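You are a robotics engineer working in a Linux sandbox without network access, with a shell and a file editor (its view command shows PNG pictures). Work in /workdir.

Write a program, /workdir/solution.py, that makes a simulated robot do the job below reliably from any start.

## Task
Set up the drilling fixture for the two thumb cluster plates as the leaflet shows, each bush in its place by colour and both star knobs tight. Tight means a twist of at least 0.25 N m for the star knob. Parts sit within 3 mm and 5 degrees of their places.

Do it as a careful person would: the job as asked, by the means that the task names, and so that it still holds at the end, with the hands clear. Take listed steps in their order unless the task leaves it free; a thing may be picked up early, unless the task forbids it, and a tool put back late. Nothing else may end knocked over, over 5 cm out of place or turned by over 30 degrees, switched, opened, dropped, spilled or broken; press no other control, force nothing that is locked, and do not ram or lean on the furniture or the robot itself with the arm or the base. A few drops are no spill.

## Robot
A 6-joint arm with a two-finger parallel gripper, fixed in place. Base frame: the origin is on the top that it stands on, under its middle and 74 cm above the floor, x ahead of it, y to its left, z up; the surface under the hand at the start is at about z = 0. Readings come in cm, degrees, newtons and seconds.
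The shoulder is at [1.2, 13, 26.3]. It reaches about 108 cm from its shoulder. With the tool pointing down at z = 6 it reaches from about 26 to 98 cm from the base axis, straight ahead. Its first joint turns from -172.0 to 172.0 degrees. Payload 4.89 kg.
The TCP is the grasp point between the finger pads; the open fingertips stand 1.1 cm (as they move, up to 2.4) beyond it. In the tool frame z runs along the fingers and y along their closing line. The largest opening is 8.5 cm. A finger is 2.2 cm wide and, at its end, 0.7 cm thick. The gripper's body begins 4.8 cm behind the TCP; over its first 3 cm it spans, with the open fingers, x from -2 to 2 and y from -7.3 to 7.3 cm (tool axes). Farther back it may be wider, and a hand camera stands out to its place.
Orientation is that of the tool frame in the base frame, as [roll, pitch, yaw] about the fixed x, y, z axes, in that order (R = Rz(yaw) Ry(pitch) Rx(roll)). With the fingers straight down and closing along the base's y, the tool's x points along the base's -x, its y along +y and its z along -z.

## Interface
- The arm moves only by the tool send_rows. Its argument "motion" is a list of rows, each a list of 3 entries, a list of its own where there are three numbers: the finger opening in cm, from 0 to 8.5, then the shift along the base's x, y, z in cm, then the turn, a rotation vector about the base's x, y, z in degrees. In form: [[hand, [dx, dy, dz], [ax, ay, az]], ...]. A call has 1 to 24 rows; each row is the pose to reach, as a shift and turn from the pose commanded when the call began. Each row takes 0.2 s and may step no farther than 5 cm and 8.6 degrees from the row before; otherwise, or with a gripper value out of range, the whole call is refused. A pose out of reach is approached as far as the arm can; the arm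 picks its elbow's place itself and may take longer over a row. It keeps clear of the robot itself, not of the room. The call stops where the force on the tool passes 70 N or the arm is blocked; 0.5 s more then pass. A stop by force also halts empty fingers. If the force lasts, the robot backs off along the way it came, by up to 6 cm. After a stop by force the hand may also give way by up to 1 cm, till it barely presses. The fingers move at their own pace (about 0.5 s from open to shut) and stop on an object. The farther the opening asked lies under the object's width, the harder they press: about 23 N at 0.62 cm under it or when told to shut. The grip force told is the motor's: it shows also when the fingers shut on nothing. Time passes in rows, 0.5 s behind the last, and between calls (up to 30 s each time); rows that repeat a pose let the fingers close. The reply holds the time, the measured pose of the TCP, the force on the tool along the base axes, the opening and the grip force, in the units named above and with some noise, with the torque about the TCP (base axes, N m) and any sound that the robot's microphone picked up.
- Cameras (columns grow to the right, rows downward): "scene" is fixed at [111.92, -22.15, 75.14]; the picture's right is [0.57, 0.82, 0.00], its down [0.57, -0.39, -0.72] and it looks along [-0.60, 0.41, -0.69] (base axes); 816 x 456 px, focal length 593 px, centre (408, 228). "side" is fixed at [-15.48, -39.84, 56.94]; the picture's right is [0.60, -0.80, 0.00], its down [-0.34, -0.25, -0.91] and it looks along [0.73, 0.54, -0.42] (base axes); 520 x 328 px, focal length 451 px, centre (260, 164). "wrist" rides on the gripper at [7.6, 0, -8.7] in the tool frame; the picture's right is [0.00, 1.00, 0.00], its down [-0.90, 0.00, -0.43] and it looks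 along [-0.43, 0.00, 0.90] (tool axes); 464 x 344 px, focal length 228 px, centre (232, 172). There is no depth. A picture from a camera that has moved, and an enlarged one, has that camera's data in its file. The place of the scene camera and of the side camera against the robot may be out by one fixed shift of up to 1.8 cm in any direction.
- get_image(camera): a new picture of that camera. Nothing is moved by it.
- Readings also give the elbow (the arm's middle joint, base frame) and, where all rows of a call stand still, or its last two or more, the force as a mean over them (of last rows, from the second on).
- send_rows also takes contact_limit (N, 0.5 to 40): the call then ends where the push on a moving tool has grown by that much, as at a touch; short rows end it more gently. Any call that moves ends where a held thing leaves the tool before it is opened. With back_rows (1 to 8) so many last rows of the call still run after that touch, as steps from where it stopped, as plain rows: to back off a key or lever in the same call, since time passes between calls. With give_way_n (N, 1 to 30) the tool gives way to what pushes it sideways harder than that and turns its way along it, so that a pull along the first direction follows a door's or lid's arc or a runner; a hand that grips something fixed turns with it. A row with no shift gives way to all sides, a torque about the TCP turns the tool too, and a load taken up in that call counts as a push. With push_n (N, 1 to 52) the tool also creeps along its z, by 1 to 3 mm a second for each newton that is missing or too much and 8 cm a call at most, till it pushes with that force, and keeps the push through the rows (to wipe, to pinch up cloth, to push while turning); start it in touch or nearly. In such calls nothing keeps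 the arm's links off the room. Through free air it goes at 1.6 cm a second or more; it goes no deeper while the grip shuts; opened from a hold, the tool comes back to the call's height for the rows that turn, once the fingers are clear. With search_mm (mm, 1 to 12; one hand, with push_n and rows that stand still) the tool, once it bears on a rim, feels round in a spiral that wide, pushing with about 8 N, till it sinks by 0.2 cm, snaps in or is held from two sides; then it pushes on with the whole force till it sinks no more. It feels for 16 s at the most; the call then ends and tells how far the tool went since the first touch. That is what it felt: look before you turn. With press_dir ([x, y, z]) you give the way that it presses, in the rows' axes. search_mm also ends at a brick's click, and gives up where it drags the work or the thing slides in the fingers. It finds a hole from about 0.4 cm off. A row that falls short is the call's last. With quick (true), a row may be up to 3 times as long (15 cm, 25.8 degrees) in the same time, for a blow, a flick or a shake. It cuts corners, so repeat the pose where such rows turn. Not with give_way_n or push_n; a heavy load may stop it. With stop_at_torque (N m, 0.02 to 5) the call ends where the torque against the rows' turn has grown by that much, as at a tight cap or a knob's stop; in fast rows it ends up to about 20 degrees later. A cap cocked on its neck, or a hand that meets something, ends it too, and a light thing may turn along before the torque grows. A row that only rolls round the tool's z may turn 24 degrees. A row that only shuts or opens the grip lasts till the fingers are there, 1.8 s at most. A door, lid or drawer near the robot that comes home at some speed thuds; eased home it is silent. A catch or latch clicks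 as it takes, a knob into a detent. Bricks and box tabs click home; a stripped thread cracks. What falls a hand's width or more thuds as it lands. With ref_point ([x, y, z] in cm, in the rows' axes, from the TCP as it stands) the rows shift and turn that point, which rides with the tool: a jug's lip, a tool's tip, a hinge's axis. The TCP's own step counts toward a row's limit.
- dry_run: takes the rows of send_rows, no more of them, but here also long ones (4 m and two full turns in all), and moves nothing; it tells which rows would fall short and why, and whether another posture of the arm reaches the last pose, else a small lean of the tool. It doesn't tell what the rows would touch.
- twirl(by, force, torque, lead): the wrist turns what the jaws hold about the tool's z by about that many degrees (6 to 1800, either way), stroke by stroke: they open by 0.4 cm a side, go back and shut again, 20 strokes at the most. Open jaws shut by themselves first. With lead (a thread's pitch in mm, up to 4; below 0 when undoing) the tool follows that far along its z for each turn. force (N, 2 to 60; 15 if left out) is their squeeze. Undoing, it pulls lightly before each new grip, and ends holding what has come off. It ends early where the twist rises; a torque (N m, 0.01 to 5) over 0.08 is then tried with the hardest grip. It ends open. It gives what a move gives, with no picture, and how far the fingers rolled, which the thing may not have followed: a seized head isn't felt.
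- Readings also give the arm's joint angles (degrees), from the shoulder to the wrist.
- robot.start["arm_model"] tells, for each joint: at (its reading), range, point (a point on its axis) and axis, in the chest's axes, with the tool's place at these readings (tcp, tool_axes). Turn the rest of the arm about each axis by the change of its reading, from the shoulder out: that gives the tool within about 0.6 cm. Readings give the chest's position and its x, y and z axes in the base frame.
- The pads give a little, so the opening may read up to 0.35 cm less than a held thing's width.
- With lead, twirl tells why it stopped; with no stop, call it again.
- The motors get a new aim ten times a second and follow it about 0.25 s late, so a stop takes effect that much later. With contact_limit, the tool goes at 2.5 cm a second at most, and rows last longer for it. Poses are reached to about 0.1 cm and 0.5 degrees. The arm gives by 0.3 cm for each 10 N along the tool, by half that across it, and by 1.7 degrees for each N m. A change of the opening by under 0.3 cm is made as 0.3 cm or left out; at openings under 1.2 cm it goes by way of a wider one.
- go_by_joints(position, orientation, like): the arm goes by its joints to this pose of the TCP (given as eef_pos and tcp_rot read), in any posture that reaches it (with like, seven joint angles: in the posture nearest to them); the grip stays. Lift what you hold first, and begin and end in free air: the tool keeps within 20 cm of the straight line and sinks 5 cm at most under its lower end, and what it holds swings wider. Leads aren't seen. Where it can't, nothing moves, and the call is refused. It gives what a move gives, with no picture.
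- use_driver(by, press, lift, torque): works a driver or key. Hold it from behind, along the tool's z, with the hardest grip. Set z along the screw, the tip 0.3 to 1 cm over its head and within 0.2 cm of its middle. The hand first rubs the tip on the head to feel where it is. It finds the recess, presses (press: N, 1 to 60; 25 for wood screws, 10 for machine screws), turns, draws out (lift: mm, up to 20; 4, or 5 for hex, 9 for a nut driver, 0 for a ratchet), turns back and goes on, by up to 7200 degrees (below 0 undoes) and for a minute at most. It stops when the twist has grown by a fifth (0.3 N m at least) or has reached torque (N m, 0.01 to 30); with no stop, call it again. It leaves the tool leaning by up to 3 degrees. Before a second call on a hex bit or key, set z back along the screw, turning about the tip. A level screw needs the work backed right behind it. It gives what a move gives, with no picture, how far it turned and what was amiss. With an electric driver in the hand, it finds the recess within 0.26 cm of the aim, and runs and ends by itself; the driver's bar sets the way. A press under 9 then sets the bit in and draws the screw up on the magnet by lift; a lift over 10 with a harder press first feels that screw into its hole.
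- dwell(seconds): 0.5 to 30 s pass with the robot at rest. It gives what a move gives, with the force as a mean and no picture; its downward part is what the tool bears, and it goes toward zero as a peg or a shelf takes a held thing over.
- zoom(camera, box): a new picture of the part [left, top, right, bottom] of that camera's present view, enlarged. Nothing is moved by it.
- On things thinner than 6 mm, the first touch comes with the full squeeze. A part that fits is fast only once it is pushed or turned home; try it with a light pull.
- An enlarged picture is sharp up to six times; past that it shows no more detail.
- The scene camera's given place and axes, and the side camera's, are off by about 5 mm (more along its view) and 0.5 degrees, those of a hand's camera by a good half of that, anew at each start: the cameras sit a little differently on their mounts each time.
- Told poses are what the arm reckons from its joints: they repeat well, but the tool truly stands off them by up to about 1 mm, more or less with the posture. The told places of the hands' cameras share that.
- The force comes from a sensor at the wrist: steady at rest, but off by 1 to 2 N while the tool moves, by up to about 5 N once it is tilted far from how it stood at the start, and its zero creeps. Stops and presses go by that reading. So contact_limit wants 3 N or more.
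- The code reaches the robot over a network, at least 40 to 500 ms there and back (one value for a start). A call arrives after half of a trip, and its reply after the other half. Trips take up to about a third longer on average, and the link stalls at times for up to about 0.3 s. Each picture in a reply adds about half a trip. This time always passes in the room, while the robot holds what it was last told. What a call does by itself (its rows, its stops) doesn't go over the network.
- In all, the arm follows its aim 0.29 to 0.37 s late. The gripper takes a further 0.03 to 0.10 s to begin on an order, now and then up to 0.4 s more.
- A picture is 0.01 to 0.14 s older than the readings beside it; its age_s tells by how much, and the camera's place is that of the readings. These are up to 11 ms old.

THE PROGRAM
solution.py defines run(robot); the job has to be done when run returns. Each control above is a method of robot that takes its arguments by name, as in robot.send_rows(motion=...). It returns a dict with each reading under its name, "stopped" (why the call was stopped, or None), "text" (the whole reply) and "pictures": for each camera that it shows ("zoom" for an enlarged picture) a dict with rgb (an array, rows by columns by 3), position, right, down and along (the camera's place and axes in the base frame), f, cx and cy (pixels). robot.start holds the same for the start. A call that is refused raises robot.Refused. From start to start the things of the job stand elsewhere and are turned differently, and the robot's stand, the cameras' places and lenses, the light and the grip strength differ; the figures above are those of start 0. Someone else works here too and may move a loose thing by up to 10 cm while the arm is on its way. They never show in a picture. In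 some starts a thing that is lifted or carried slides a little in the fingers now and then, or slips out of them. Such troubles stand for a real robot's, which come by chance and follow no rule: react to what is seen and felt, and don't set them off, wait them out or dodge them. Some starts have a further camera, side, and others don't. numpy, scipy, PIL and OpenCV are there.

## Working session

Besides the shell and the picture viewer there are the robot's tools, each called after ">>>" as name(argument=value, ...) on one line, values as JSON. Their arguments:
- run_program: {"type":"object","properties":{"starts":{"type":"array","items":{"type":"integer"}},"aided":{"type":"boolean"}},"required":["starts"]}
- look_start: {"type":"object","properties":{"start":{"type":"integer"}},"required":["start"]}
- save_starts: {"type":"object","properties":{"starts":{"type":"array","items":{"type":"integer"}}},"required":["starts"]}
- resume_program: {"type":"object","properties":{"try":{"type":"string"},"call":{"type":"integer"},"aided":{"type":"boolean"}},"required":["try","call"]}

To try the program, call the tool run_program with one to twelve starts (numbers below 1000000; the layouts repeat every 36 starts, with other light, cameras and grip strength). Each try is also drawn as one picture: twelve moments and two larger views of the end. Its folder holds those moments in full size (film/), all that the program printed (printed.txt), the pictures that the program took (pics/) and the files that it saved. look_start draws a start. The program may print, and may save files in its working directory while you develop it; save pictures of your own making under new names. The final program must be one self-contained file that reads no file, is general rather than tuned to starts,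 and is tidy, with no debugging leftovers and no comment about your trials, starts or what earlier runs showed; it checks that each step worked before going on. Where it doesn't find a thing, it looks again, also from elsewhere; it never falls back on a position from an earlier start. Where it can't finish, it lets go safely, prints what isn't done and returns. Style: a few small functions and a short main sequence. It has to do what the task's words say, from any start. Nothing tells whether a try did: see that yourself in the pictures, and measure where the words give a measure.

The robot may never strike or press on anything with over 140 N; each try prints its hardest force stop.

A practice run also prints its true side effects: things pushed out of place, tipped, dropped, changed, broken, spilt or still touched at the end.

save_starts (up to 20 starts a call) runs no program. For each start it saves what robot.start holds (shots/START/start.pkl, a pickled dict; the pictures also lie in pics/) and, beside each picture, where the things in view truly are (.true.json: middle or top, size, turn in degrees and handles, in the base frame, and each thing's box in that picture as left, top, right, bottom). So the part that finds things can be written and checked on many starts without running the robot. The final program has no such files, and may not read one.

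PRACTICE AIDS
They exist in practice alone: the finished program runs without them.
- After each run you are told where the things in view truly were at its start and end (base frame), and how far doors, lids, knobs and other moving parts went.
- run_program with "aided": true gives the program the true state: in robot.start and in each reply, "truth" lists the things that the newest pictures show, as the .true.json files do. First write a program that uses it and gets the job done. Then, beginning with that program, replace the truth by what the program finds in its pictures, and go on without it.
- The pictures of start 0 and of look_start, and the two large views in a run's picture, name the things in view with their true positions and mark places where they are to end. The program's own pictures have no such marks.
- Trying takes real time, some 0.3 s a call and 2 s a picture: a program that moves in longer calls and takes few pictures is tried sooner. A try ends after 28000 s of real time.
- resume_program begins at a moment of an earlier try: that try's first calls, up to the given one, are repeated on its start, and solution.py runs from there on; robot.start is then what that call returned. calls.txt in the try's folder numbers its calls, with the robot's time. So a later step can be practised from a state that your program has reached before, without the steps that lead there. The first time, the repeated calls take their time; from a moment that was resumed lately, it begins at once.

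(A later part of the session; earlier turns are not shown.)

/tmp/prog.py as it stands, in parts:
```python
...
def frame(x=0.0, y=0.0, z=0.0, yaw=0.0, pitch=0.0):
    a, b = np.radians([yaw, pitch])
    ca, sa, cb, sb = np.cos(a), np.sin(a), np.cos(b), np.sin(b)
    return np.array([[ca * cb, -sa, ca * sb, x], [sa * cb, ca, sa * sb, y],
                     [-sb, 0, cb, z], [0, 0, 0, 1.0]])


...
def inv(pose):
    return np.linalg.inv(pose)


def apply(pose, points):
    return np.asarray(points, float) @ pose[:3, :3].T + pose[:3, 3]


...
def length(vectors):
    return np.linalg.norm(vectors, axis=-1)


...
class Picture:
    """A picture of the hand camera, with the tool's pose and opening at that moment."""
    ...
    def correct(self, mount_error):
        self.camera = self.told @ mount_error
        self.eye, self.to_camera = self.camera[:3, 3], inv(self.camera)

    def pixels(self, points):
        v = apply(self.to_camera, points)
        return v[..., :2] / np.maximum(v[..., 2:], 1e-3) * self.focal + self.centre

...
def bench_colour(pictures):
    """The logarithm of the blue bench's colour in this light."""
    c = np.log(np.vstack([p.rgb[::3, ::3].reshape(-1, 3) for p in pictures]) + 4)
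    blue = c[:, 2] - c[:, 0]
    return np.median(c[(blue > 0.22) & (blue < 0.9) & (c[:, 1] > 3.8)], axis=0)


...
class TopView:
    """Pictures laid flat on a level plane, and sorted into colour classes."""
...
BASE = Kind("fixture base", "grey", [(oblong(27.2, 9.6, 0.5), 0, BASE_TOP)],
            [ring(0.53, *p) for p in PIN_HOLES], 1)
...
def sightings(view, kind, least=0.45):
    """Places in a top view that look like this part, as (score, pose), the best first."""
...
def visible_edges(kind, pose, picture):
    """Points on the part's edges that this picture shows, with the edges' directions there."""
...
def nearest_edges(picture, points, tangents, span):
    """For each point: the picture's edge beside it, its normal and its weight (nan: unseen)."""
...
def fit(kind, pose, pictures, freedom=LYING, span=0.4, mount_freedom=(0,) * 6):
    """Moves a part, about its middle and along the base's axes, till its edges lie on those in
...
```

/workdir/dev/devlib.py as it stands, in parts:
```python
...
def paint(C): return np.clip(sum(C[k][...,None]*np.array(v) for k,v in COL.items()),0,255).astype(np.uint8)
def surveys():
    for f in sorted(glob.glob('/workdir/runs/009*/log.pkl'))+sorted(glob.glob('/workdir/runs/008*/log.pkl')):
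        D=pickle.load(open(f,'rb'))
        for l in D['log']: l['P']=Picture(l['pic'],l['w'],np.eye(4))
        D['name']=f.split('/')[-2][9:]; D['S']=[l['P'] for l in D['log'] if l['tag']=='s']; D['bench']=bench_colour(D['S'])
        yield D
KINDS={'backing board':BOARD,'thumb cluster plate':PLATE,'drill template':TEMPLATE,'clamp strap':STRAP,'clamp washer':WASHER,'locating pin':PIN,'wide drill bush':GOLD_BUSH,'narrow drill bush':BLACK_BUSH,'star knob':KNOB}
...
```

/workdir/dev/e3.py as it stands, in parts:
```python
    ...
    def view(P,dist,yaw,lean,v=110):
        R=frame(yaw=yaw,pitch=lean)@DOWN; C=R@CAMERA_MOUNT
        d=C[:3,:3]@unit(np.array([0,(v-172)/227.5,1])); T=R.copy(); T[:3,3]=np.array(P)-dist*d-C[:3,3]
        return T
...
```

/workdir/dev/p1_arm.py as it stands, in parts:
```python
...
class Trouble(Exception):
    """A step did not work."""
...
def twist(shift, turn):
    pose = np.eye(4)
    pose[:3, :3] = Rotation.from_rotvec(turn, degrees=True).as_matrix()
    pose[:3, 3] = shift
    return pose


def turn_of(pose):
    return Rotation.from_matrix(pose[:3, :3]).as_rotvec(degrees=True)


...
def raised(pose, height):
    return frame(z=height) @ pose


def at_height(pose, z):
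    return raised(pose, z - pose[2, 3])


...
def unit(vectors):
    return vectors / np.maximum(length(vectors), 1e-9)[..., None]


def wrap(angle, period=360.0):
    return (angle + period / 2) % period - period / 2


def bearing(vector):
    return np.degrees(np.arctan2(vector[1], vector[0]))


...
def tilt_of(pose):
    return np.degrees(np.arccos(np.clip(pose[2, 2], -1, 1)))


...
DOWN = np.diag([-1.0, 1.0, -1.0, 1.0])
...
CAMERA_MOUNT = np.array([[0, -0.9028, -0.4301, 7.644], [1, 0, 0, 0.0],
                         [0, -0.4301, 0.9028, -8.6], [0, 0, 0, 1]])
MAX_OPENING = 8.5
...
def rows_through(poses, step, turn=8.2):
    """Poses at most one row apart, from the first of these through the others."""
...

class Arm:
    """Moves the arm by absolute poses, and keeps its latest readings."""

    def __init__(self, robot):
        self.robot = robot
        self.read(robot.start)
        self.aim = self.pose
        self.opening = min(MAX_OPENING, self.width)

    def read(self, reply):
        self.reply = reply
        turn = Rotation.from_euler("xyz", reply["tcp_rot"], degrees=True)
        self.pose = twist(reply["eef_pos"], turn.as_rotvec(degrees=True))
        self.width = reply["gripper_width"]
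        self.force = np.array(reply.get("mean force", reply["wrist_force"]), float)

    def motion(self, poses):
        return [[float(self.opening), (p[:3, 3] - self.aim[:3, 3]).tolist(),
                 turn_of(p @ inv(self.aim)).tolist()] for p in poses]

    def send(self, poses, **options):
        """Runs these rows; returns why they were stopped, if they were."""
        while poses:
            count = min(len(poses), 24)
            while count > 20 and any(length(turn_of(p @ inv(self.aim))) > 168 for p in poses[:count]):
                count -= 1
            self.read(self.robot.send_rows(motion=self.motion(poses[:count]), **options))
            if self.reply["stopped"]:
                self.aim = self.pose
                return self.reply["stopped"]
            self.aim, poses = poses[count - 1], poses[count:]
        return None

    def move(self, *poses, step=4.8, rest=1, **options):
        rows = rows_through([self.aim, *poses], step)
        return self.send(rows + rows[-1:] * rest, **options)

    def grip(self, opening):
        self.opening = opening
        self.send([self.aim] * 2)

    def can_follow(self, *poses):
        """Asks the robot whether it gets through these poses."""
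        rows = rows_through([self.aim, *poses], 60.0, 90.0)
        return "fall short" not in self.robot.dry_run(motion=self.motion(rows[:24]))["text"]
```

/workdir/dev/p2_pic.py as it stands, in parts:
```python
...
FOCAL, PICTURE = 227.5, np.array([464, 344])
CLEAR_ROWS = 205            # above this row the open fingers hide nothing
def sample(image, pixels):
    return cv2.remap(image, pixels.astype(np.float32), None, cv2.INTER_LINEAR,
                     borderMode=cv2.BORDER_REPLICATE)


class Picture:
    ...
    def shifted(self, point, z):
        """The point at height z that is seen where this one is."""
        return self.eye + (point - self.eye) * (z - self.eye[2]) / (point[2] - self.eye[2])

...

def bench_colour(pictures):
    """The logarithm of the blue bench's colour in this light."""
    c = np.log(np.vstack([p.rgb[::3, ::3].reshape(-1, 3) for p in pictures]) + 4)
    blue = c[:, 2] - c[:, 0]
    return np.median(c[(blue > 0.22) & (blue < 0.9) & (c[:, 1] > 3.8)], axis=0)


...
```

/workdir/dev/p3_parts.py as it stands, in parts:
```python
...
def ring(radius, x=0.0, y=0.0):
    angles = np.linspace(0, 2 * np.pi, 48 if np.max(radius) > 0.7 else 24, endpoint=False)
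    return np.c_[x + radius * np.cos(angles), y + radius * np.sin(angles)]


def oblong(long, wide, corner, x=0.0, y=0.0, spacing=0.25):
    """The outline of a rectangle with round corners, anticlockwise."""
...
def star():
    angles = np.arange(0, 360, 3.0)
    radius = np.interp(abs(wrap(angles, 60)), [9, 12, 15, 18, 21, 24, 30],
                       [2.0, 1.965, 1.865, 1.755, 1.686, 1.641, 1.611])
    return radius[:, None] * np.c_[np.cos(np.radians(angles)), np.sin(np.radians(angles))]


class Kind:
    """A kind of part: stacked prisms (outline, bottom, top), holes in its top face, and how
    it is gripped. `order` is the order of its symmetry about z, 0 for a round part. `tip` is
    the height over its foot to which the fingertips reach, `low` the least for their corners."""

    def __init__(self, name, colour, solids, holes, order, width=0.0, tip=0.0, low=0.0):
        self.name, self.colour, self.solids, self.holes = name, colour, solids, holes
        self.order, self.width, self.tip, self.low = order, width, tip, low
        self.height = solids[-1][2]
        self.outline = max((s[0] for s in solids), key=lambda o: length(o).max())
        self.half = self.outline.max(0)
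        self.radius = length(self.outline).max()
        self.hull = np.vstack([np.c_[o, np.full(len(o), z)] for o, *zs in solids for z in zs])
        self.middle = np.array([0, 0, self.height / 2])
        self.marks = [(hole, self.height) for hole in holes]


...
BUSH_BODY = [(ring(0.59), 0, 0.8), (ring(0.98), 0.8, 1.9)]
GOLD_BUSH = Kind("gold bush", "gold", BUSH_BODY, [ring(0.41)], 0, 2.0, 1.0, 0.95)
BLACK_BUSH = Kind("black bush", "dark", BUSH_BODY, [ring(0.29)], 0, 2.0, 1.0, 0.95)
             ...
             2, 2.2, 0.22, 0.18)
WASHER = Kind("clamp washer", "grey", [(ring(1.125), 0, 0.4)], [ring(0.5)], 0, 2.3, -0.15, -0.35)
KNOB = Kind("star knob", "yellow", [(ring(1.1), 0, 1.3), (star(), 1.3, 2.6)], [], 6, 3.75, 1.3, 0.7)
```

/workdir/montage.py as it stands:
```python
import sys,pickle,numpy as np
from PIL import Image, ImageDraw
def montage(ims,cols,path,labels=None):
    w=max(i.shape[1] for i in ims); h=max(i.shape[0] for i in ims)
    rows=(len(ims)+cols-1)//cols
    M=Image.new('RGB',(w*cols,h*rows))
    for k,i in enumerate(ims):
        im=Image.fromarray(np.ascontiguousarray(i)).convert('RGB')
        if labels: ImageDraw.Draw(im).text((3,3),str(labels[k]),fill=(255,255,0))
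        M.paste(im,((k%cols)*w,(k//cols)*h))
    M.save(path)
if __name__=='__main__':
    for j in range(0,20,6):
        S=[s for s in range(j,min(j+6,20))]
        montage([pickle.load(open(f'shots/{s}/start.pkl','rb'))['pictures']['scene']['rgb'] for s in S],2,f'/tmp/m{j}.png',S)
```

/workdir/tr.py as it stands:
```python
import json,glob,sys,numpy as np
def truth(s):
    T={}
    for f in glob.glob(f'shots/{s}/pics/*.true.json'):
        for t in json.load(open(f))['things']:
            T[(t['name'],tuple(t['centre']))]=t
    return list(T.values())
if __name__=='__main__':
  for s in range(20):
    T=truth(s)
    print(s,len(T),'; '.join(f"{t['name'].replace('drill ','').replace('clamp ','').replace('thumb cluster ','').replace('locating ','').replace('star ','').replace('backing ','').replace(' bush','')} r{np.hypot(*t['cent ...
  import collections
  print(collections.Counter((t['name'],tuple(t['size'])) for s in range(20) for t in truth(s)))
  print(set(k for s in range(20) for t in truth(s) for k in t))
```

View /tmp/a.png

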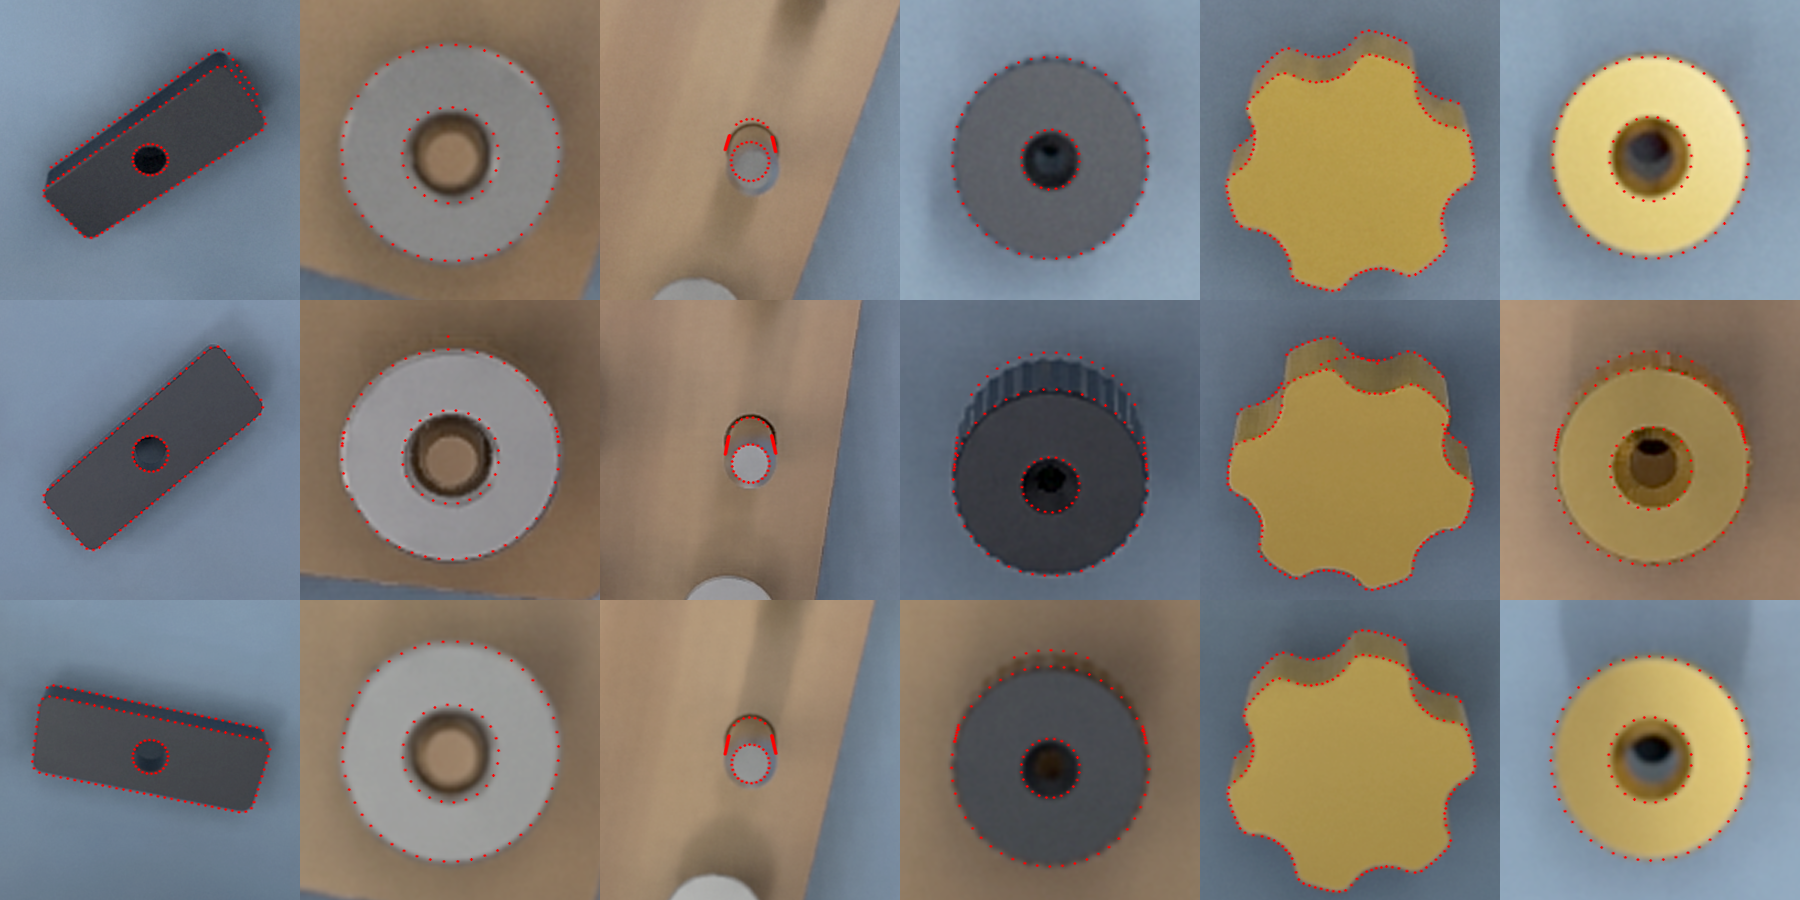

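```bash
cd /workdir/dev; sed -i 's/BUSH_BODY = .*/BUSH_BODY = [(ring(0.6), 0, 1.0), (ring(0.975), 1.0, 1.9)]/; s/\[ring(0.41)\]/[ring(0.39)]/; s/\[(ring(1.125), 0, 0.4)\], \[ring(0.5)\]/[(ring(1.125), 0, 0.4)], [ring(0.45)]/' p3_parts.py; cat > c12.py <<'E'
from devlib import *
import collections
E=pickle.load(open('cal.pkl','rb'))
R=collections.defaultdict(list)
for D in surveys():
    T,M=E[D['name']]
    for l in D['log']: l['P'].correct(M)
    things=sorted(D['truth'],key=lambda t:-np.hypot(*t['centre'][:2]))
    L=[l for l in D['log'] if l['tag'] in KINDS]
    if len(L)!=len(things): continue
    for t,l in zip(things,L):
        k=KINDS[t['name']]; p=l['P']
        if t['tilt']: continue
        P0=frame(*t['centre'][:2],t['foot_top_z'][0],t['yaw'])
        P,sh=max((fit(k,P0@frame(yaw=a),[p],span=.6) for a in ((0,20,40) if k is KNOB else (0,))),key=lambda r:r[1])
        R[k.name,'share'].append(sh); R[k.name,'dz'].append(fit(k,P,[p],(.5,.5,.5,0,0,5),span=.2)[0][2,3]-P[2,3])
        pts,tan=visible_edges(k,P,p)
        e,n,w=nearest_edges(p,apply(P,pts),tan@P[:3,:3].T,.08)
        out=np.c_[tan[:,1],-tan[:,0],0*tan[:,0]]
        g=((p.pixels(apply(P,pts+.01*out))-p.pixels(apply(P,pts)))*n).sum(1)/.01
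        d=((e-p.pixels(apply(P,pts)))*n).sum(1)/np.where(abs(g)>1e-3,g,np.nan)
        inner=(abs(pts[:,:2])<k.half*.8).all(1) if k.order in(1,2) else length(pts[:,:2])<.55
        for z in set(pts[abs(tan[:,2])<.5,2].round(2)):
            for i in (0,1):
                m=(abs(pts[:,2]-z)<.006)&(inner==i)&(np.nan_to_num(w)>.5)&np.isfinite(d)
                if m.sum()>4: R[k.name,f'z{z} in{i}'].append(np.median(d[m]))
for k in sorted(R): print(k,len(R[k]),'%.3f +- %.3f'%(np.median(R[k]),np.std(R[k])))
E
python3 c12.py
```

```text
('backing board', 'dz') 8 -0.059 +- 0.025
('backing board', 'share') 8 0.993 +- 0.006
('backing board', 'z0.9 in0') 8 -0.008 +- 0.004
('backing board', 'z0.9 in1') 8 -0.014 +- 0.011
('black bush', 'dz') 15 0.223 +- 0.140
('black bush', 'share') 15 1.000 +- 0.036
('black bush', 'z1.0 in0') 1 -0.003 +- 0.000
('black bush', 'z1.9 in0') 15 0.011 +- 0.005
('black bush', 'z1.9 in1') 15 -0.007 +- 0.006
('clamp strap', 'dz') 16 0.004 +- 0.102
('clamp strap', 'share') 16 0.963 +- 0.119
('clamp strap', 'z0.0 in0') 4 -0.013 +- 0.021
('clamp strap', 'z1.0 in0') 16 0.004 +- 0.007
('clamp strap', 'z1.0 in1') 16 -0.001 +- 0.015
('clamp washer', 'dz') 16 -0.018 +- 0.242
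('clamp washer', 'share') 16 0.875 +- 0.084
('clamp washer', 'z0.4 in0') 16 -0.001 +- 0.007
('clamp washer', 'z0.4 in1') 16 -0.010 +- 0.007
('drill template', 'dz') 8 -0.083 +- 0.033
('drill template', 'share') 8 0.998 +- 0.089
('drill template', 'z0.0 in0') 2 -0.026 +- 0.018
('drill template', 'z1.0 in0') 8 -0.010 +- 0.006
('drill template', 'z1.0 in1') 8 -0.025 +- 0.012
('gold bush', 'dz') 16 -0.310 +- 0.265
('gold bush', 'share') 16 0.993 +- 0.077
('gold bush', 'z1.9 in0') 16 -0.013 +- 0.006
('gold bush', 'z1.9 in1') 16 0.008 +- 0.006
('locating pin', 'dz') 16 1.219 +- 0.737
('locating pin', 'share') 16 0.687 +- 0.121
('locating pin', 'z0.15 in1') 15 -0.049 +- 0.037
('locating pin', 'z4.8 in1') 16 0.017 +- 0.021
('star knob', 'dz') 16 -0.082 +- 0.047
('star knob', 'share') 16 0.974 +- 0.052
('star knob', 'z0.0 in0') 1 0.001 +- 0.000
('star knob', 'z1.3 in0') 13 -0.010 +- 0.007
('star knob', 'z2.6 in0') 16 -0.006 +- 0.004
('thumb cluster plate', 'dz') 16 -0.052 +- 0.038
('thumb cluster plate', 'share') 16 0.960 +- 0.025
('thumb cluster plate', 'z0.3 in0') 16 -0.006 +- 0.010
('thumb cluster plate', 'z0.3 in1') 16 -0.022 +- 0.013
```

```bash
cd /workdir/dev; cat > c13.py <<'E'
from devlib import *
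from tr import truth
import os; os.chdir('/workdir')
for s in range(20):
    S=pickle.load(open(f'shots/{s}/start.pkl','rb')); c=S['pictures']['scene']
    P=Picture(c,8.5,np.eye(4)); aim=c['position']-c['along']*c['position'][2]/c['along'][2]
    V=TopView([P],bench_colour([P]),frame(*aim[:2],1.0),(120,120),3)
    F=sightings(V,BASE)
    pins=sorted([t for t in truth(s) if 'pin' in t['name']],key=lambda t:np.hypot(*t['centre'][:2]))
    G=frame(*pins[0]['centre'][:2],0,pins[0]['yaw'])@frame(-20,-1)
    print(s,apply(inv(G),aim)[:2],[(round(f[0],2),apply(inv(G),f[1][:3,3])[:2].round(0).tolist()) for f in F[:3]],np.array(S['eef_pos']),apply(inv(G),S['eef_pos'])[:2])
E
python3 c13.py
```

```text
0 [-4.92  2.99] [(0.69, [-4.0, 2.0]), (0.52, [-10.0, 2.0]), (0.51, [8.0, -47.0])] [39.64 26.61 32.52] [-12.26   6.55]
1 [-3.25 -1.12] [(0.84, [-3.0, -2.0]), (0.58, [-9.0, -2.0]), (0.56, [3.0, -2.0])] [ 22.73 -55.41  31.25] [  0.92 -43.38]
2 [27.94  0.65] [(0.5, [6.0, -2.0]), (0.5, [52.0, -55.0]), (0.5, [10.0, -50.0])] [ 33.27 -34.07  31.34] [-8.53 13.27]
3 [-5.5   5.29] [(0.84, [-2.0, -0.0]), (0.77, [-56.0, -46.0]), (0.66, [-50.0, -47.0])] [ 53.59 -14.2   33.  ] [ -5.53 -37.11]
4 [-6.79  2.22] [(0.8, [-1.0, -0.0]), (0.55, [6.0, -1.0]), (0.54, [27.0, 47.0])] [ 59.87 -11.11  34.82] [-3.41 15.8 ]
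5 [-16.3   11.85] [(0.69, [-4.0, 8.0]), (0.63, [30.0, 51.0]), (0.55, [10.0, 39.0])] [37.62 50.26 31.64] [-22.35  38.71]
6 [-8.55  0.32] [(0.82, [-0.0, -0.0]), (0.66, [-37.0, -55.0]), (0.58, [-6.0, -0.0])] [56.57 28.59 34.94] [-3.33 -0.11]
7 [-10.23   9.9 ] [(0.88, [-1.0, 0.0]), (0.58, [5.0, 0.0]), (0.54, [-36.0, -46.0])] [26.39 48.69 33.31] [-28.61  24.99]
8 [ 0.92 -1.8 ] [(0.8, [1.0, 0.0]), (0.56, [-5.0, 0.0]), (0.54, [7.0, 0.0])] [ 15.08 -48.18  27.44] [-10.29 -42.13]
9 [-3.43  2.8 ] [(0.84, [-0.0, -0.0]), (0.59, [-6.0, -0.0]), (0.56, [6.0, -0.0])] [ 29.73 -39.62  27.39] [  4.05 -35.76]
10 [-2.47  2.24] [(0.69, [-2.0, 0.0]), (0.54, [45.0, 49.0]), (0.47, [36.0, 57.0])] [56.47 24.28 36.2 ] [ 6.47 -4.42]
11 [-8.08 -4.98] [(0.84, [0.0, -0.0]), (0.57, [7.0, -0.0]), (0.56, [-5.0, -0.0])] [49.65 -0.62 35.05] [-19.41   5.97]
12 [-1.31 12.52] [(0.78, [-19.0, -44.0]), (0.71, [-2.0, 1.0]), (0.55, [-25.0, -43.0])] [ 28.23 -33.31  27.61] [-1.69 -0.47]
13 [1.67 5.52] [(0.85, [-1.0, 1.0]), (0.57, [5.0, 1.0]), (0.57, [-7.0, 1.0])] [45.34 -8.69 36.25] [-6.78 -2.85]
14 [-7.46  7.57] [(0.72, [-4.0, 1.0]), (0.54, [-9.0, 1.0]), (0.51, [-27.0, -48.0])] [49.86  9.25 29.52] [-5.14 -9.45]
15 [-7.9   0.31] [(0.77, [-1.0, -1.0]), (0.55, [5.0, -1.0]), (0.54, [-27.0, -53.0])] [ 32.11 -45.96  29.73] [  0.18 -28.52]
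16 [6.29 2.82] [(0.88, [1.0, -1.0]), (0.59, [-1.0, -55.0]), (0.58, [7.0, -1.0])] [ 44.95 -30.38  28.93] [ -1.69 -18.4 ]
17 [ -1.21 -11.85] [(0.87, [-3.0, 1.0]), (0.6, [-41.0, -42.0]), (0.57, [3.0, 1.0])] [ 53.28 -23.57  31.95] [ -6.62 -47.27]
18 [-9.55 -1.99] [(0.8, [-0.0, -0.0]), (0.56, [6.0, -0.0]), (0.51, [-6.0, -1.0])] [58.04 16.82 28.61] [-26.94  33.18]
19 [-4.96  0.93] [(0.7, [-1.0, 4.0]), (0.57, [-52.0, -42.0]), (0.54, [5.0, 3.0])] [49.36 20.96 31.49] [-8.36  7.46]
```

```bash
cd /workdir/dev; python3 - <<'E'
s=open('p1_arm.py').read()
s=s[:s.index('class Arm:')]+'''class Arm:
    """Moves the arm by absolute poses, and keeps its latest readings."""

    def __init__(self, robot):
        self.robot = robot
        self.read(robot.start)
        self.opening = min(MAX_OPENING, self.width)

    def read(self, reply):
        turn = Rotation.from_euler("xyz", reply["tcp_rot"], degrees=True)
        self.pose = twist(reply["eef_pos"], turn.as_rotvec(degrees=True))
        self.width, self.text = reply["gripper_width"], reply.get("text", "")
        return reply.get("stopped")

    def motion(self, poses):
        return [[float(self.opening), (p[:3, 3] - self.pose[:3, 3]).tolist(),
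                 turn_of(p @ inv(self.pose)).tolist()] for p in poses]

    def send(self, rows, **options):
        return self.read(self.robot.send_rows(motion=self.motion(rows), **options))

    def glide(self, goal, step, **options):
        """Goes straight to a pose; returns why it stopped on the way, if it did."""
        for _ in range(8):
            rows = rows_through([self.pose, goal], step)
            batch = rows[:20] if len(rows) > 22 else rows + rows[-1:]
            stopped = self.send(batch, **options)
            if stopped or "out of reach" in self.text:
                return stopped or "out of reach"
            if len(rows) <= 22:
                return None
        return "no headway"

    def move(self, goal, step=4.8):
        stopped = self.glide(goal, step)
        if stopped:
            raise Trouble(f"a move was stopped ({stopped})")

    def grip(self, opening):
        self.opening = min(MAX_OPENING, opening)
        self.send([self.pose] * 2)

    def can_follow(self, *poses):
        """Asks the robot whether it gets through these poses."""
        rows = rows_through([self.pose, *poses], 60.0, 90.0)
        return "fall short" not in self.robot.dry_run(motion=self.motion(rows[:24]))["text"]
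'''
open('p1_arm.py','w').write(s)

s=open('p2_pic.py').read()
s=s.replace('''def bench_colour(''','''class Camera:
    """The hand camera, with the error of its mount and the bench's colour in this light."""

    def __init__(self, arm):
        self.arm, self.error, self.bench = arm, np.eye(4), None

    def take(self, *box):
        reply = self.arm.robot.zoom(camera="wrist", box=[float(side) for side in box])
        return Picture(reply["pictures"]["zoom"], self.arm.width, self.error)

    def ahead(self):
        return self.take(94, 0, 370, CLEAR_ROWS)

    def wide(self):
        return [self.take(0, 0, 276, CLEAR_ROWS), self.take(188, 0, 464, CLEAR_ROWS)]

    def close_up(self, kind, pose):
        """A picture that is enlarged to this part and a margin round it."""
        points = apply(inv(self.arm.pose @ CAMERA_MOUNT @ self.error) @ pose, kind.hull)
        pixels = points[:, :2] / points[:, 2:] * FOCAL + PICTURE / 2
        size = (np.ptp(pixels, axis=0) + 3.0 * FOCAL / points[:, 2].mean()) / PICTURE
        half = PICTURE / 2 * np.clip(size.max(), 0.25, 1)
        middle = np.clip((pixels.min(0) + pixels.max(0)) / 2, half, PICTURE - half)
        return self.take(*(middle - half), *(middle + half))


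def viewpoint(point, distance, yaw, lean):
    """The tool's pose from which the camera has this point amid its clear rows."""
    tool = frame(yaw=yaw, pitch=lean) @ DOWN
    sight = unit(np.array([0, (CLEAR_ROWS - PICTURE[1]) / 2 / FOCAL, 1]))
    return frame(*(point - apply(tool @ CAMERA_MOUNT, distance * sight))) @ tool


def bench_colour(''')
s+='''
    def share(self, colour, point, radius):
        """How much of the surroundings of this point has this colour."""
        spots = self.cells(point + np.c_[ring(radius), np.zeros(len(ring(radius)))])
        return float(sample(self.classes[colour], spots[None]).mean())

    def shows(self, points):
        cells = self.cells(points)
        return bool(((cells > 0) & (cells < self.size - 1)).all() and sample(self.seen, cells[None]).all())
'''
open('p2_pic.py','w').write(s)

s=open('p3_parts.py').read()
s=s[:s.index('class Kind:')]+'''def surface(solids, spacing=0.35):
    """Points all over the walls and tops of some upright prisms."""
    points = []
    for outline, bottom, top in solids:
        for z in np.linspace(bottom, top, int((top - bottom) / 0.6) + 2):
            points += [(x, y, z) for x, y in outline]
        polygon = outline.astype(np.float32)
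        grid = product(*(np.arange(a, b, spacing) for a, b in zip(outline.min(0), outline.max(0))))
        points += [(x, y, top) for x, y in grid if cv2.pointPolygonTest(polygon, (x, y), False) > 0]
    return np.array(points)


def sheet(corner, side, other_side, spacing=0.7):
    """Points all over a parallelogram."""
    u, v = (np.linspace(0, 1, int(length(np.array(s)) / spacing) + 2) for s in (side, other_side))
    return corner + np.array(list(product(u, v))) @ np.array([side, other_side])


class Kind:
    """A kind of part: stacked prisms (outline, bottom, top) and the holes in its top face.

    order: the order of its symmetry about z, 0 for a round part
    width: the opening at which the fingers hold it
    flank: where their pads should bear: half the length, bottom and top
    tilts: the other tilts at which it can come to rest
    """

    def __init__(self, name, colour, solids, holes, order, width=0.0, flank=None, tilts=()):
        self.name, self.colour, self.solids, self.holes = name, colour, solids, holes
        self.order, self.width, self.flank, self.tilts = order, width, flank, tilts
        self.height = solids[-1][2]
        self.middle = np.array([0, 0, self.height / 2])
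        self.outline = max((s[0] for s in solids), key=lambda o: length(o).max())
        self.half, self.radius = self.outline.max(0), length(self.outline).max()
        self.hull = np.vstack([np.c_[o, np.full(len(o), z)] for o, *zs in solids for z in zs])
        self.skin = surface(solids)
        self.marks = [(hole, self.height) for hole in holes]


class Part:
    def __init__(self, kind, pose):
        self.kind, self.pose = kind, pose
        self.middle = apply(pose, kind.middle)


PIN_HOLES = [(-5.6, 1.4), (5.4, -1.3)]
GOLD_HOLES = [(-3.6, -1.3), (3.0, 1.3)]
BLACK_HOLES = [(-1.4, 1.3), (0.8, -1.3)]
KEY_HOLES = [(-3.5, 1.0), (-1.4, -0.9), (0.8, 1.0), (3.0, -0.9), (5.5, 1.2)]
STUDS = [(-9.8, 0.0), (9.8, 0.0)]
RACK_SPOTS = list(product((-6, -2, 2, 6), (-2.2, 2.2)))
BASE_TOP, STUD_TOP, PIN_TOP, PITCH_MM = 1.7, 6.8, 5.4, 1.25

BASE = Kind("fixture base", "grey", [(oblong(27.2, 9.6, 0.5), 0, BASE_TOP)],
            [ring(0.53, *p) for p in PIN_HOLES], 1)
BASE.marks += [(ring(0.31, *p), STUD_TOP) for p in STUDS]
BASE.skin = surface(BASE.solids + [(ring(0.4, *p), BASE_TOP, STUD_TOP) for p in STUDS]
                    + [(oblong(1.5, 3.2, 0.1, x, 0), BASE_TOP, 4.9) for x in (-12.4, 12.4)]
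                    + [(ring(0.7, *p), BASE_TOP, 2.3) for p in product((-12.3, 12.3), (-3.6, 3.6))])
RACK = Kind("rack", "wood", [(oblong(16.0, 8.4, 0.5), 0, 1.4)], [], 2)
PLATE_STAND = surface([(oblong(1.2, 9.0, 0.1, x, 0), -1.4, 0) for x in (-4.5, 4.5)])

PIN = Kind("locating pin", "grey", [(ring(0.5), 0.15, 4.3), (ring(0.35), 4.79, 4.8)], [],
           0, 1.0, (0, 2.6, 4.2), (90,))
BOARD = Kind("backing board", "wood", [(oblong(15.6, 5.6, 0.05), 0, 0.9)],
             [ring(0.54, *p) for p in PIN_HOLES], 1, 5.6, (7, 0, 0.9))
PLATE = Kind("thumb cluster plate", "grey", [(oblong(15.6, 5.6, 0.8), 0, 0.3)],
             [ring(0.54, *p) for p in PIN_HOLES] + [oblong(1.4, 1.4, 0.02, *p) for p in KEY_HOLES],
             1, 5.6, (7, -0.25, 0.3))
TEMPLATE = Kind("drill template", "red", [(oblong(15.6, 5.6, 0.4), 0, 1.0)],
                [ring(0.54, *p) for p in PIN_HOLES]
                + [ring(0.62, *p) for p in GOLD_HOLES + BLACK_HOLES], 1, 5.6, (7, 0, 1.0))
BUSH_BODY = [(ring(0.56), 0.1, 1.0), (ring(0.975), 1.0, 1.9)]
GOLD_BUSH = Kind("gold bush", "gold", BUSH_BODY, [ring(0.39)], 0, 1.95, (0, 0.85, 1.9), (63, 90))
BLACK_BUSH = Kind("black bush", "dark", BUSH_BODY, [ring(0.29)], 0, 1.95, (0, 0.85, 1.9), (63, 90))
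STRAP = Kind("clamp strap", "dark", [(oblong(6.4, 2.2, 0.3, spacing=0.2), 0, 1.0)], [ring(0.49)],
             2, 2.2, (2.8, 0, 1.0))
WASHER = Kind("clamp washer", "grey", [(ring(1.125), 0, 0.4)], [ring(0.44)], 0, 2.25, (0, -0.2, 0.4))
KNOB = Kind("star knob", "yellow", [(ring(1.1), 0, 1.3), (star(), 1.3, 2.6)], [],
            6, 3.75, (0.72, 1.2, 2.6))
KINDS = [TEMPLATE, BOARD, PLATE, KNOB, STRAP, GOLD_BUSH, BLACK_BUSH, WASHER, PIN]
FOOT_ON_RACK = {PIN: 0.6, GOLD_BUSH: 0.6, BLACK_BUSH: 0.6, WASHER: 2.0}

# The leaflet's steps: the part, the places, its foot's height there, and the height of the
# pin, stud or rim that its foot meets on the way down.
LEAFLET = [(PIN, PIN_HOLES, 0.6, BASE_TOP),
           (BOARD, [(0, 0)], BASE_TOP, PIN_TOP),
           (PLATE, [(0, 0)], 2.6, PIN_TOP),
           (PLATE, [(0, 0)], 2.9, PIN_TOP),
           (TEMPLATE, [(0, 0)], 3.2, PIN_TOP),
           (GOLD_BUSH, GOLD_HOLES, 3.2, 4.2),
           (BLACK_BUSH, BLACK_HOLES, 3.2, 4.2),
           (STRAP, STUDS, 4.2, STUD_TOP),
           (WASHER, STUDS, 5.2, STUD_TOP),
           (KNOB, STUDS, 5.6, STUD_TOP)]
'''
open('p3_parts.py','w').write(s)
E
cat > p5_bench.py <<'E'


# ---------------------------------------------------------------- what stands on the bench

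VIEW_HEIGHT = 1.2
WORK_AREA = np.array([(-40.0, -36.0), (42.0, 34.0)])
PLATFORM = np.vstack([sheet((15.5, -21.5, 0), (0, 34.7, 0), (0, 0, 10)),
                      sheet((-10, -21.5, 10), (25.5, 0, 0), (0, 34.7, 0), 1.0)]
                     + [sheet((-10, y, 0), (25.5, 0, 0), (0, 0, 10)) for y in (-21.5, 13.2)])
EASEL_HALF, EASEL_RISE = 21.2, np.array([0, 15.5, 27.0])
EASEL = np.vstack([sheet((-EASEL_HALF, 0, 0), (2 * EASEL_HALF, 0, 0), EASEL_RISE),
                   sheet((-60, 17, 0), (120, 0, 0), (0, 0, 60), 2.0)])
BEYOND_BENCH = sheet((49, -10, 0), (0, 50, 0), (0, 0, 28), 1.5)


def find_easel(view):
    """The middle of the leaflet's foot: paper behind it, bare bench before and beside it."""
    grid = np.stack(np.meshgrid(np.arange(-25, 25.01, 1 / view.scale),
                                np.arange(-5, 5.01, 1 / view.scale)), -1)
    best = (0.0, None)
    for yaw in range(-8, 9):
        u, v = np.moveaxis(grid @ frame(yaw=yaw)[:2, :2], -1, 0)
        paper = (abs(u) < EASEL_HALF) & (v > 0) & (v < 1.2)
        bare = (abs(u) < EASEL_HALF + 2) & (abs(v) < 1.2) & ~paper
        score = sum(cv2.filter2D(view.classes[colour], -1, (mask / mask.sum()).astype(np.float32))
                    for colour, mask in (("grey", paper), ("bench", bare))) / 2
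        score[:int(view.size[1] / 2 + 8 * view.scale)] = 0
        if score.max() > best[0]:
            cell = np.unravel_index(score.argmax(), score.shape)[::-1]
            best = score.max(), view.pose @ frame(*apply(inv(view.pose), view.points(cell)), yaw)
    return best[1] if best[0] > 0.7 else None


def stance(kind, spot, support, yaw, tilt=0):
    """The pose of a part that rests at this height, with its middle over the spot."""
    pose = frame(yaw=yaw, pitch=tilt)
    low = apply(pose, kind.hull)[:, 2].min() if tilt else 0
    return frame(*(spot[:2] - apply(pose, kind.middle)[:2]), support - low) @ pose


class Bench:
    """The fixture, the leaflet's easel, the rack, and the loose and the fitted parts."""

    def __init__(self, camera, fixture):
        self.camera, self.fixture = camera, fixture
        self.easel = self.rack = self.map = None
        self.loose, self.fitted = [], []

    def obstacles(self, without=None):
        points = [PLATFORM, apply(self.fixture, BEYOND_BENCH), apply(self.fixture, BASE.skin)]
        points += [apply(self.easel, EASEL)] if self.easel is not None else []
        points += [apply(self.rack, RACK.skin)] if self.rack is not None else []
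        points += [apply(p.pose, p.kind.skin) for p in self.loose + self.fitted if p is not without]
        points += [apply(p.pose, PLATE_STAND) for p in self.loose if p.kind is PLATE]
        return np.vstack(points)

    def in_work_area(self, point, picture):
        """Whether a sighting lies on the bench, and not on the leaflet or the platform."""
        x, y, _ = apply(inv(self.fixture), point)
        ray = point + np.linspace(0, 0.7, 50)[:, None] * (picture.eye - point)
        u, v, z = apply(inv(self.easel), ray).T
        on_leaflet = (abs(u) < EASEL_HALF) & (v * EASEL_RISE[2] > z * EASEL_RISE[1])
        on_platform = (ray[:, 0] < 15.5) & (abs(ray[:, 1] + 4.2) < 17.4) & (ray[:, 2] < 10)
        return ((WORK_AREA[0] < (x, y)).all() and ((x, y) < WORK_AREA[1]).all()
                and not on_leaflet.any() and not on_platform.any())

    def supports(self, kind, point):
        """The heights at which a part's foot may be here."""
        if self.rack is not None and covers(Part(RACK, self.rack), point):
            return [FOOT_ON_RACK.get(kind, RACK.height)]
        return [1.4, 0.0] if kind is PLATE else [0.0]

    def identify(self, kind, spot, picture):
        """The best pose for a part that was sighted at this spot, and how well it fits."""
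        point, yaw = spot[:3, 3], bearing(spot[:, 0])
        turns = {1: (0, 180), 6: (0, 20, 40)}.get(kind.order, (0,))
        poses = [stance(kind, picture.shifted(point, z + kind.height), z, yaw + turn)
                 for z in self.supports(kind, point) for turn in turns]
        fits = [fit(kind, pose, [picture], span=0.6) for pose in poses]
        if max(share for _, share in fits) < 0.8:
            point = picture.shifted(point, kind.radius)
            fits += [fit(kind, stance(kind, point, 0, yaw, tilt), [picture], span=0.6)
                     for tilt in kind.tilts for yaw in range(0, 360, 30)]
        return max(fits, key=lambda result: result[1])

    def find_rack(self, view):
        guesses = [(at_height(spot, 0), picture) for _, spot, picture in sightings(view, RACK, 0.7)]
        guesses += [(self.rack, p) for p in view.pictures if self.rack is not None]
        for guess, picture in guesses:
            pose, share = fit(RACK, guess, [picture], span=0.8)
            if share > 0.75:
                self.rack = pose
                return

    def standing_pins(self, view):
        for x, y in RACK_SPOTS if self.rack is not None else []:
            pin = Part(PIN, self.rack @ frame(x, y, FOOT_ON_RACK[PIN]))
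            picture, top = view.picture_at(pin.middle), apply(pin.pose, [0, 0, PIN.height])
            if picture and view.share("grey", picture.shifted(top, VIEW_HEIGHT), 0.2) > 0.5:
                if fit(PIN, pin.pose, [picture], span=0.2)[1] > 0.4:
                    yield pin

    def sighted_parts(self, view, taken):
        """The parts in a top view that are none of those taken."""
        found = []

        def is_new(point):
            return not any(covers(part, point) for part in taken + found)
        for kind in KINDS[:-1]:
            for score, spot, picture in sightings(view, kind):
                if is_new(spot[:3, 3]) and self.in_work_area(spot[:3, 3], picture):
                    pose, share = self.identify(kind, spot, picture)
                    if share > 0.5 and score + share > 1.2:
                        found.append(Part(kind, pose))
        return found + [pin for pin in self.standing_pins(view) if is_new(pin.middle)]

    def update(self, view):
        """Takes in what a top view shows, and returns the loose parts in it."""
        self.find_rack(view)
        found = self.sighted_parts(view, [Part(BASE, self.fixture)])
        self.loose = found + [old for old in self.loose
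                              if not view.shows(apply(old.pose, old.kind.hull))
                              and not any(covers(new, old.middle) for new in found)]
        return found


def covers(part, point):
    """Whether a point lies within a part's outline, as seen from above."""
    offset = apply(inv(frame(*part.middle, bearing(part.pose[:, 0]))), point)[:2]
    return (abs(offset) < part.kind.half + 0.3).all()
E
python3 - <<'E'
s=open('/workdir/dev/p2_pic.py').read()
s+='''
    def picture_at(self, point):
        column, row = np.round(self.cells(point)).astype(int)
        return self.pictures[self.source[row, column]] if self.shows(point[None]) else None
'''
open('/workdir/dev/p2_pic.py','w').write(s)
s=open('/workdir/dev/devlib.py').read()
s=s.replace('KINDS={','NAMED={')
open('/workdir/dev/devlib.py','w').write(s)
E
cat > c14.py <<'E'
from devlib import *
import time
E=pickle.load(open('cal.pkl','rb'))
for D in surveys():
    T,M=E[D['name']]
    for l in D['log']: l['P'].correct(M)
    t0=time.time()
    B=Bench(None,T)
    B.easel=find_easel(TopView(D['S'],D['bench'],T,(90,76),3))
    V=TopView(D['S'],D['bench'],raised(T,VIEW_HEIGHT),(90,76),5)
    F=B.update(V)
    left=list(F); out=[]
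    for t in D['truth']:
        k=NAMED[t['name']]
        m=[p for p in left if p.kind is k and length(p.middle[:2]-t['centre'][:2])<1.2]
        if not m: out.append('MISS '+k.name+str(apply(inv(T),t['centre']))); continue
        p=m[0]; left.remove(p)
        e=length(p.middle-t['centre']); dy=wrap(bearing(p.pose[:,0])-t['yaw'],360/max(k.order,1))
        if e>.3 or (k.order in(1,2) and abs(dy)>2) or abs(tilt_of(p.pose)-t['tilt'])>5 or t['tilt']: out.append(f"{k.name} e{e:.2f} dy{dy:.0f} tilt{tilt_of(p.pose):.0f}/{t['tilt']}")
    out+=[f'FALSE {p.kind.name} {apply(inv(T),p.middle)}' for p in left]
    print(D['name'],len(D['truth']),len(F),'%.1fs'%(time.time()-t0),(inv(T)@B.easel)[:2,3],turn_of(inv(T)@B.easel)[2].round(),out)
E
python3 c14.py
```

```text
10 16 17 2.5s [-6.83 17.83] 2.0 ['FALSE backing board [25.93 -2.53  1.85]']
13 16 16 2.2s [-3.5  19.17] -0.0 ['MISS gold bush[24.06 -3.28  1.6 ]', 'FALSE backing board [26.03 -2.28  1.85]']
16 16 17 2.6s [ 1.83 16.83] -0.0 ['FALSE backing board [25.81 -2.42  1.85]']
17 16 17 3.3s [ 1.5 19.5] -3.0 ['black bush e0.08 dy66 tilt63/63', 'star knob e0.32 dy1 tilt0/0', 'FALSE backing board [25.76 -2.73  1.85]']
4 16 17 2.4s [-0.17 20.17] -0.0 ['FALSE backing board [25.19 -1.61  1.85]']
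5 16 16 2.5s [ 0.17 18.83] -0.0 []
6 16 17 2.7s [-4.5  19.17] 2.0 ['FALSE backing board [25.66 -2.49  1.85]']
8 16 16 3.9s [ 0.17 20.17] 0.0 ['gold bush e0.50 dy-73 tilt63/0', 'MISS black bush[32.09 -3.23  1.6 ]', 'MISS locating pin[20.08  1.17  3.  ]', 'MISS clamp strap[32.13 23.78  0.5 ]', 'FALSE backing board [25.79 -2.31  1.85]', 'FALSE black bush [32.68 21.4   0.88]', 'FALSE black bush [31.81 25.15  0.88]']
12 16 16 2.8s [ 2.17 18.5 ] 0.0 ['MISS locating pin[23.96  1.19  3.  ]', 'FALSE backing board [25.94 -2.36  1.85]']
14 16 17 3.2s [-5.5 19.5] -3.0 ['gold bush e1.20 dy87 tilt63/0', 'black bush e0.15 dy-149 tilt63/63', 'FALSE backing board [25.85 -2.48  1.85]']
2 16 16 3.2s [ 3.5  18.83] 2.0 ['backing board e0.31 dy1 tilt0/0', 'drill template e0.37 dy1 tilt0/0', 'MISS gold bush[21.61 -2.19  1.6 ]', 'gold bush e0.38 dy-113 tilt0/0', 'star knob e0.31 dy1 tilt0/0', 'FALSE backing board [23.59 -1.39  1.85]']
```

```bash
cd /workdir/dev; cat > c15.py <<'E'
from devlib import *
E=pickle.load(open('cal.pkl','rb'))
for D in surveys():
    if D['name']!='8': continue
    T,M=E[D['name']]
    for l in D['log']: l['P'].correct(M)
    V=TopView(D['S'],D['bench'],raised(T,VIEW_HEIGHT),(90,76),7)
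    montage([np.clip(V.rgb[::-1]*1.2,0,255).astype(np.uint8),paint(V.classes)[::-1]],2,'/tmp/a.png')
    V=TopView(D['S'],D['bench'],raised(T,VIEW_HEIGHT),(90,76),5)
    B=Bench(None,T)
    for sc,spot,p in sightings(V,STRAP): print(round(sc,2),apply(inv(T),spot[:3,3]),B.identify(STRAP,spot,p)[1],p.grain)
E
python3 c15.py
```

```text
0.92 [31.9 23.3  1.2] 0.42027003257661255 0.13874373
0.91 [ 34.5 -12.1   1.2] 0.8561151079136691 0.10548498
0.56 [-40.3 -34.9   1.2] 0.20945945945945946 0.10819766
0.56 [42.5 -3.9  1.2] 0.3361735757158584 0.10548498
0.53 [43.7 -2.1  1.2] 0.09426762416759239 0.10548498
0.52 [-40.5 -19.1   1.2] 0.12269949112214198 0.10819766
0.51 [40.5 -1.5  1.2] 0.23779762616689257 0.10548498
0.5 [31.5 25.3  1.2] 0.341121773210329 0.13874373
0.49 [32.1 21.3  1.2] 0.28808984140286575 0.13874373
0.46 [-38.3 -35.3   1.2] 0.2108843537414966 0.10819766
0.46 [-12.9  -1.5   1.2] 0.5114387172287789 0.13287348
```

View /tmp/a.png

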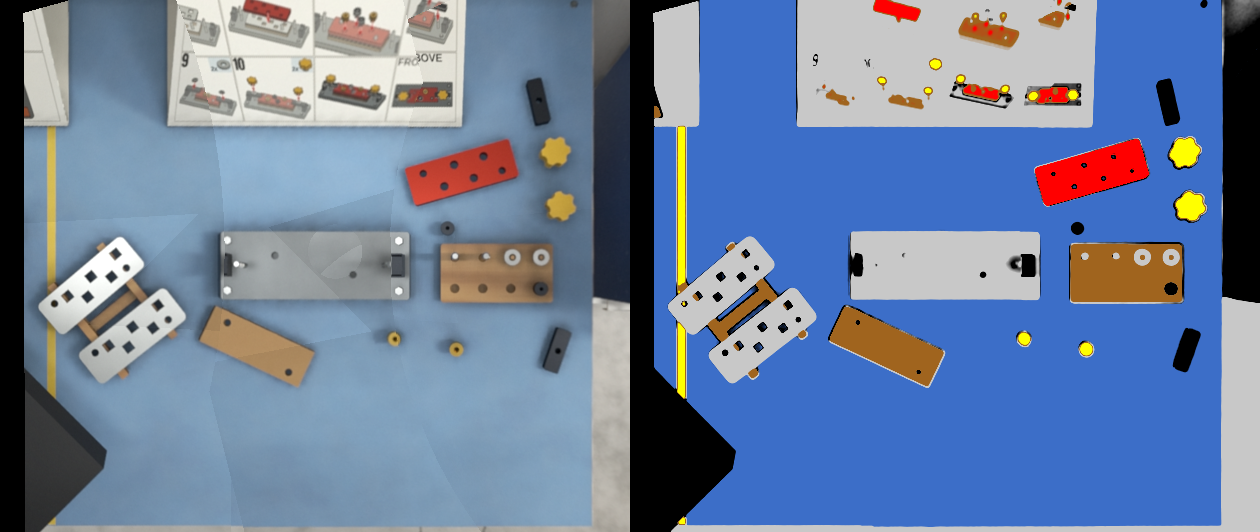

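```bash
cd /workdir/dev; python3 - <<'E'
s=open('p5_bench.py').read()
s=s.replace("""                if is_new(spot[:3, 3]) and self.in_work_area(spot[:3, 3], picture):
                    pose, share = self.identify(kind, spot, picture)
                    if share > 0.5 and score + share > 1.2:""","""                point = spot[:3, 3]
                is_rack = kind is BOARD and self.on_rack(point)
                if is_new(point) and not is_rack and self.in_work_area(point, picture):
                    pose, share = self.identify(kind, spot, picture)
                    if score + share > 1.2:""")
s=s.replace('''    def supports(self, kind, point):
        """The heights at which a part's foot may be here."""
        if self.rack is not None and covers(Part(RACK, self.rack), point):''','''    def on_rack(self, point):
        return self.rack is not None and covers(Part(RACK, self.rack), point)

    def supports(self, kind, point):
        """The heights at which a part's foot may be here."""
        if self.on_rack(point):''')
s=s.replace("return max(fits, key=lambda result: result[1])","return max(fits, key=lambda result: result[1] - 0.08 * (tilt_of(result[0]) > 10))")
open('p5_bench.py','w').write(s)
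E
python3 c14.py; cat > c16.py <<'E'
from devlib import *
E=pickle.load(open('cal.pkl','rb'))
for D in surveys():
    T,M=E[D['name']]
    for l in D['log']: l['P'].correct(M)
    B=Bench(None,T)
    V=TopView(D['S'],D['bench'],raised(T,VIEW_HEIGHT),(90,76),5); B.find_rack(V)
    if (inv(T)@B.rack)[0,0]<0: B.rack=B.rack@frame(yaw=180)
    out=[]
    for view in [V]+[TopView([l['P']],D['bench'],raised(B.rack,VIEW_HEIGHT),(30,30),5) for l in D['log'] if 'pin' in l['tag']][:1]:
      for x,y in [(-6,2.2),(-2,2.2),(-6,-2.2),(-2,-2.2)]:
        pin = Part(PIN, B.rack @ frame(x, y, .6)); p=view.picture_at(pin.middle); top=apply(pin.pose,[0,0,4.8])
        if p: out.append('%.2f/%.2f'%(view.share('grey',p.shifted(top,VIEW_HEIGHT),.2),fit(PIN,pin.pose,[p],span=.2)[1]))
        else: out.append('-')
      out.append('|')
    print(D['name'],*out)
E
python3 c16.py
```

```text
10 16 16 2.5s [-6.83 17.83] 2.0 []
13 16 16 2.2s [-3.5  19.17] -0.0 []
16 16 16 2.9s [ 1.83 16.83] -0.0 []
17 16 16 3.3s [ 1.5 19.5] -3.0 ['black bush e0.08 dy66 tilt63/63', 'star knob e0.32 dy1 tilt0/0']
4 16 16 2.5s [-0.17 20.17] -0.0 []
5 16 16 2.7s [ 0.17 18.83] -0.0 []
6 16 16 2.9s [-4.5  19.17] 2.0 []
8 16 15 3.5s [ 0.17 20.17] 0.0 ['MISS locating pin[20.08  1.17  3.  ]']
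12 16 15 3.1s [ 2.17 18.5 ] 0.0 ['MISS locating pin[23.96  1.19  3.  ]']
14 16 16 3.6s [-5.5 19.5] -3.0 ['black bush e0.15 dy-149 tilt63/63']
2 16 16 3.6s [ 3.5  18.83] 2.0 ['backing board e0.31 dy1 tilt0/0', 'drill template e0.37 dy1 tilt0/0', 'gold bush e0.38 dy-113 tilt0/0', 'star knob e0.31 dy1 tilt0/0']
10 1.00/0.58 1.00/0.78 0.00/0.48 0.00/0.49 | 1.00/0.68 0.87/0.87 - 0.00/0.16 |
13 1.00/0.83 1.00/0.77 0.00/0.34 0.00/0.72 | 1.00/0.91 1.00/0.89 0.00/0.43 0.00/0.27 |
16 1.00/0.82 1.00/0.65 0.00/0.47 0.00/0.48 | 1.00/0.89 0.56/0.67 - 0.00/0.13 |
17 1.00/0.66 1.00/0.84 0.00/0.44 0.00/0.38 | 1.00/0.94 0.99/0.69 - 0.00/0.15 |
4 1.00/0.66 1.00/0.78 0.00/0.49 0.00/0.45 | 1.00/0.87 0.34/0.66 0.00/0.32 0.00/0.13 |
5 1.00/0.66 1.00/0.87 0.00/0.49 0.00/0.52 | 1.00/0.47 0.95/0.69 0.00/0.42 0.00/0.24 |
6 1.00/0.69 1.00/0.92 0.00/0.51 0.00/0.32 | 0.99/0.56 0.64/0.93 - 0.00/0.27 |
8 1.00/0.35 1.00/0.63 0.00/0.43 0.00/0.48 | 1.00/0.91 0.98/0.65 0.00/0.34 0.00/0.24 |
12 1.00/0.66 1.00/0.33 0.00/0.51 0.00/0.46 |
14 1.00/0.78 1.00/0.57 0.00/0.48 0.00/0.49 | 1.00/0.38 0.94/0.41 0.00/0.26 0.00/0.31 |
2 1.00/0.71 1.00/1.00 0.00/0.57 0.00/0.29 | 1.00/0.92 0.84/0.90 0.00/0.30 0.00/0.24 |
```

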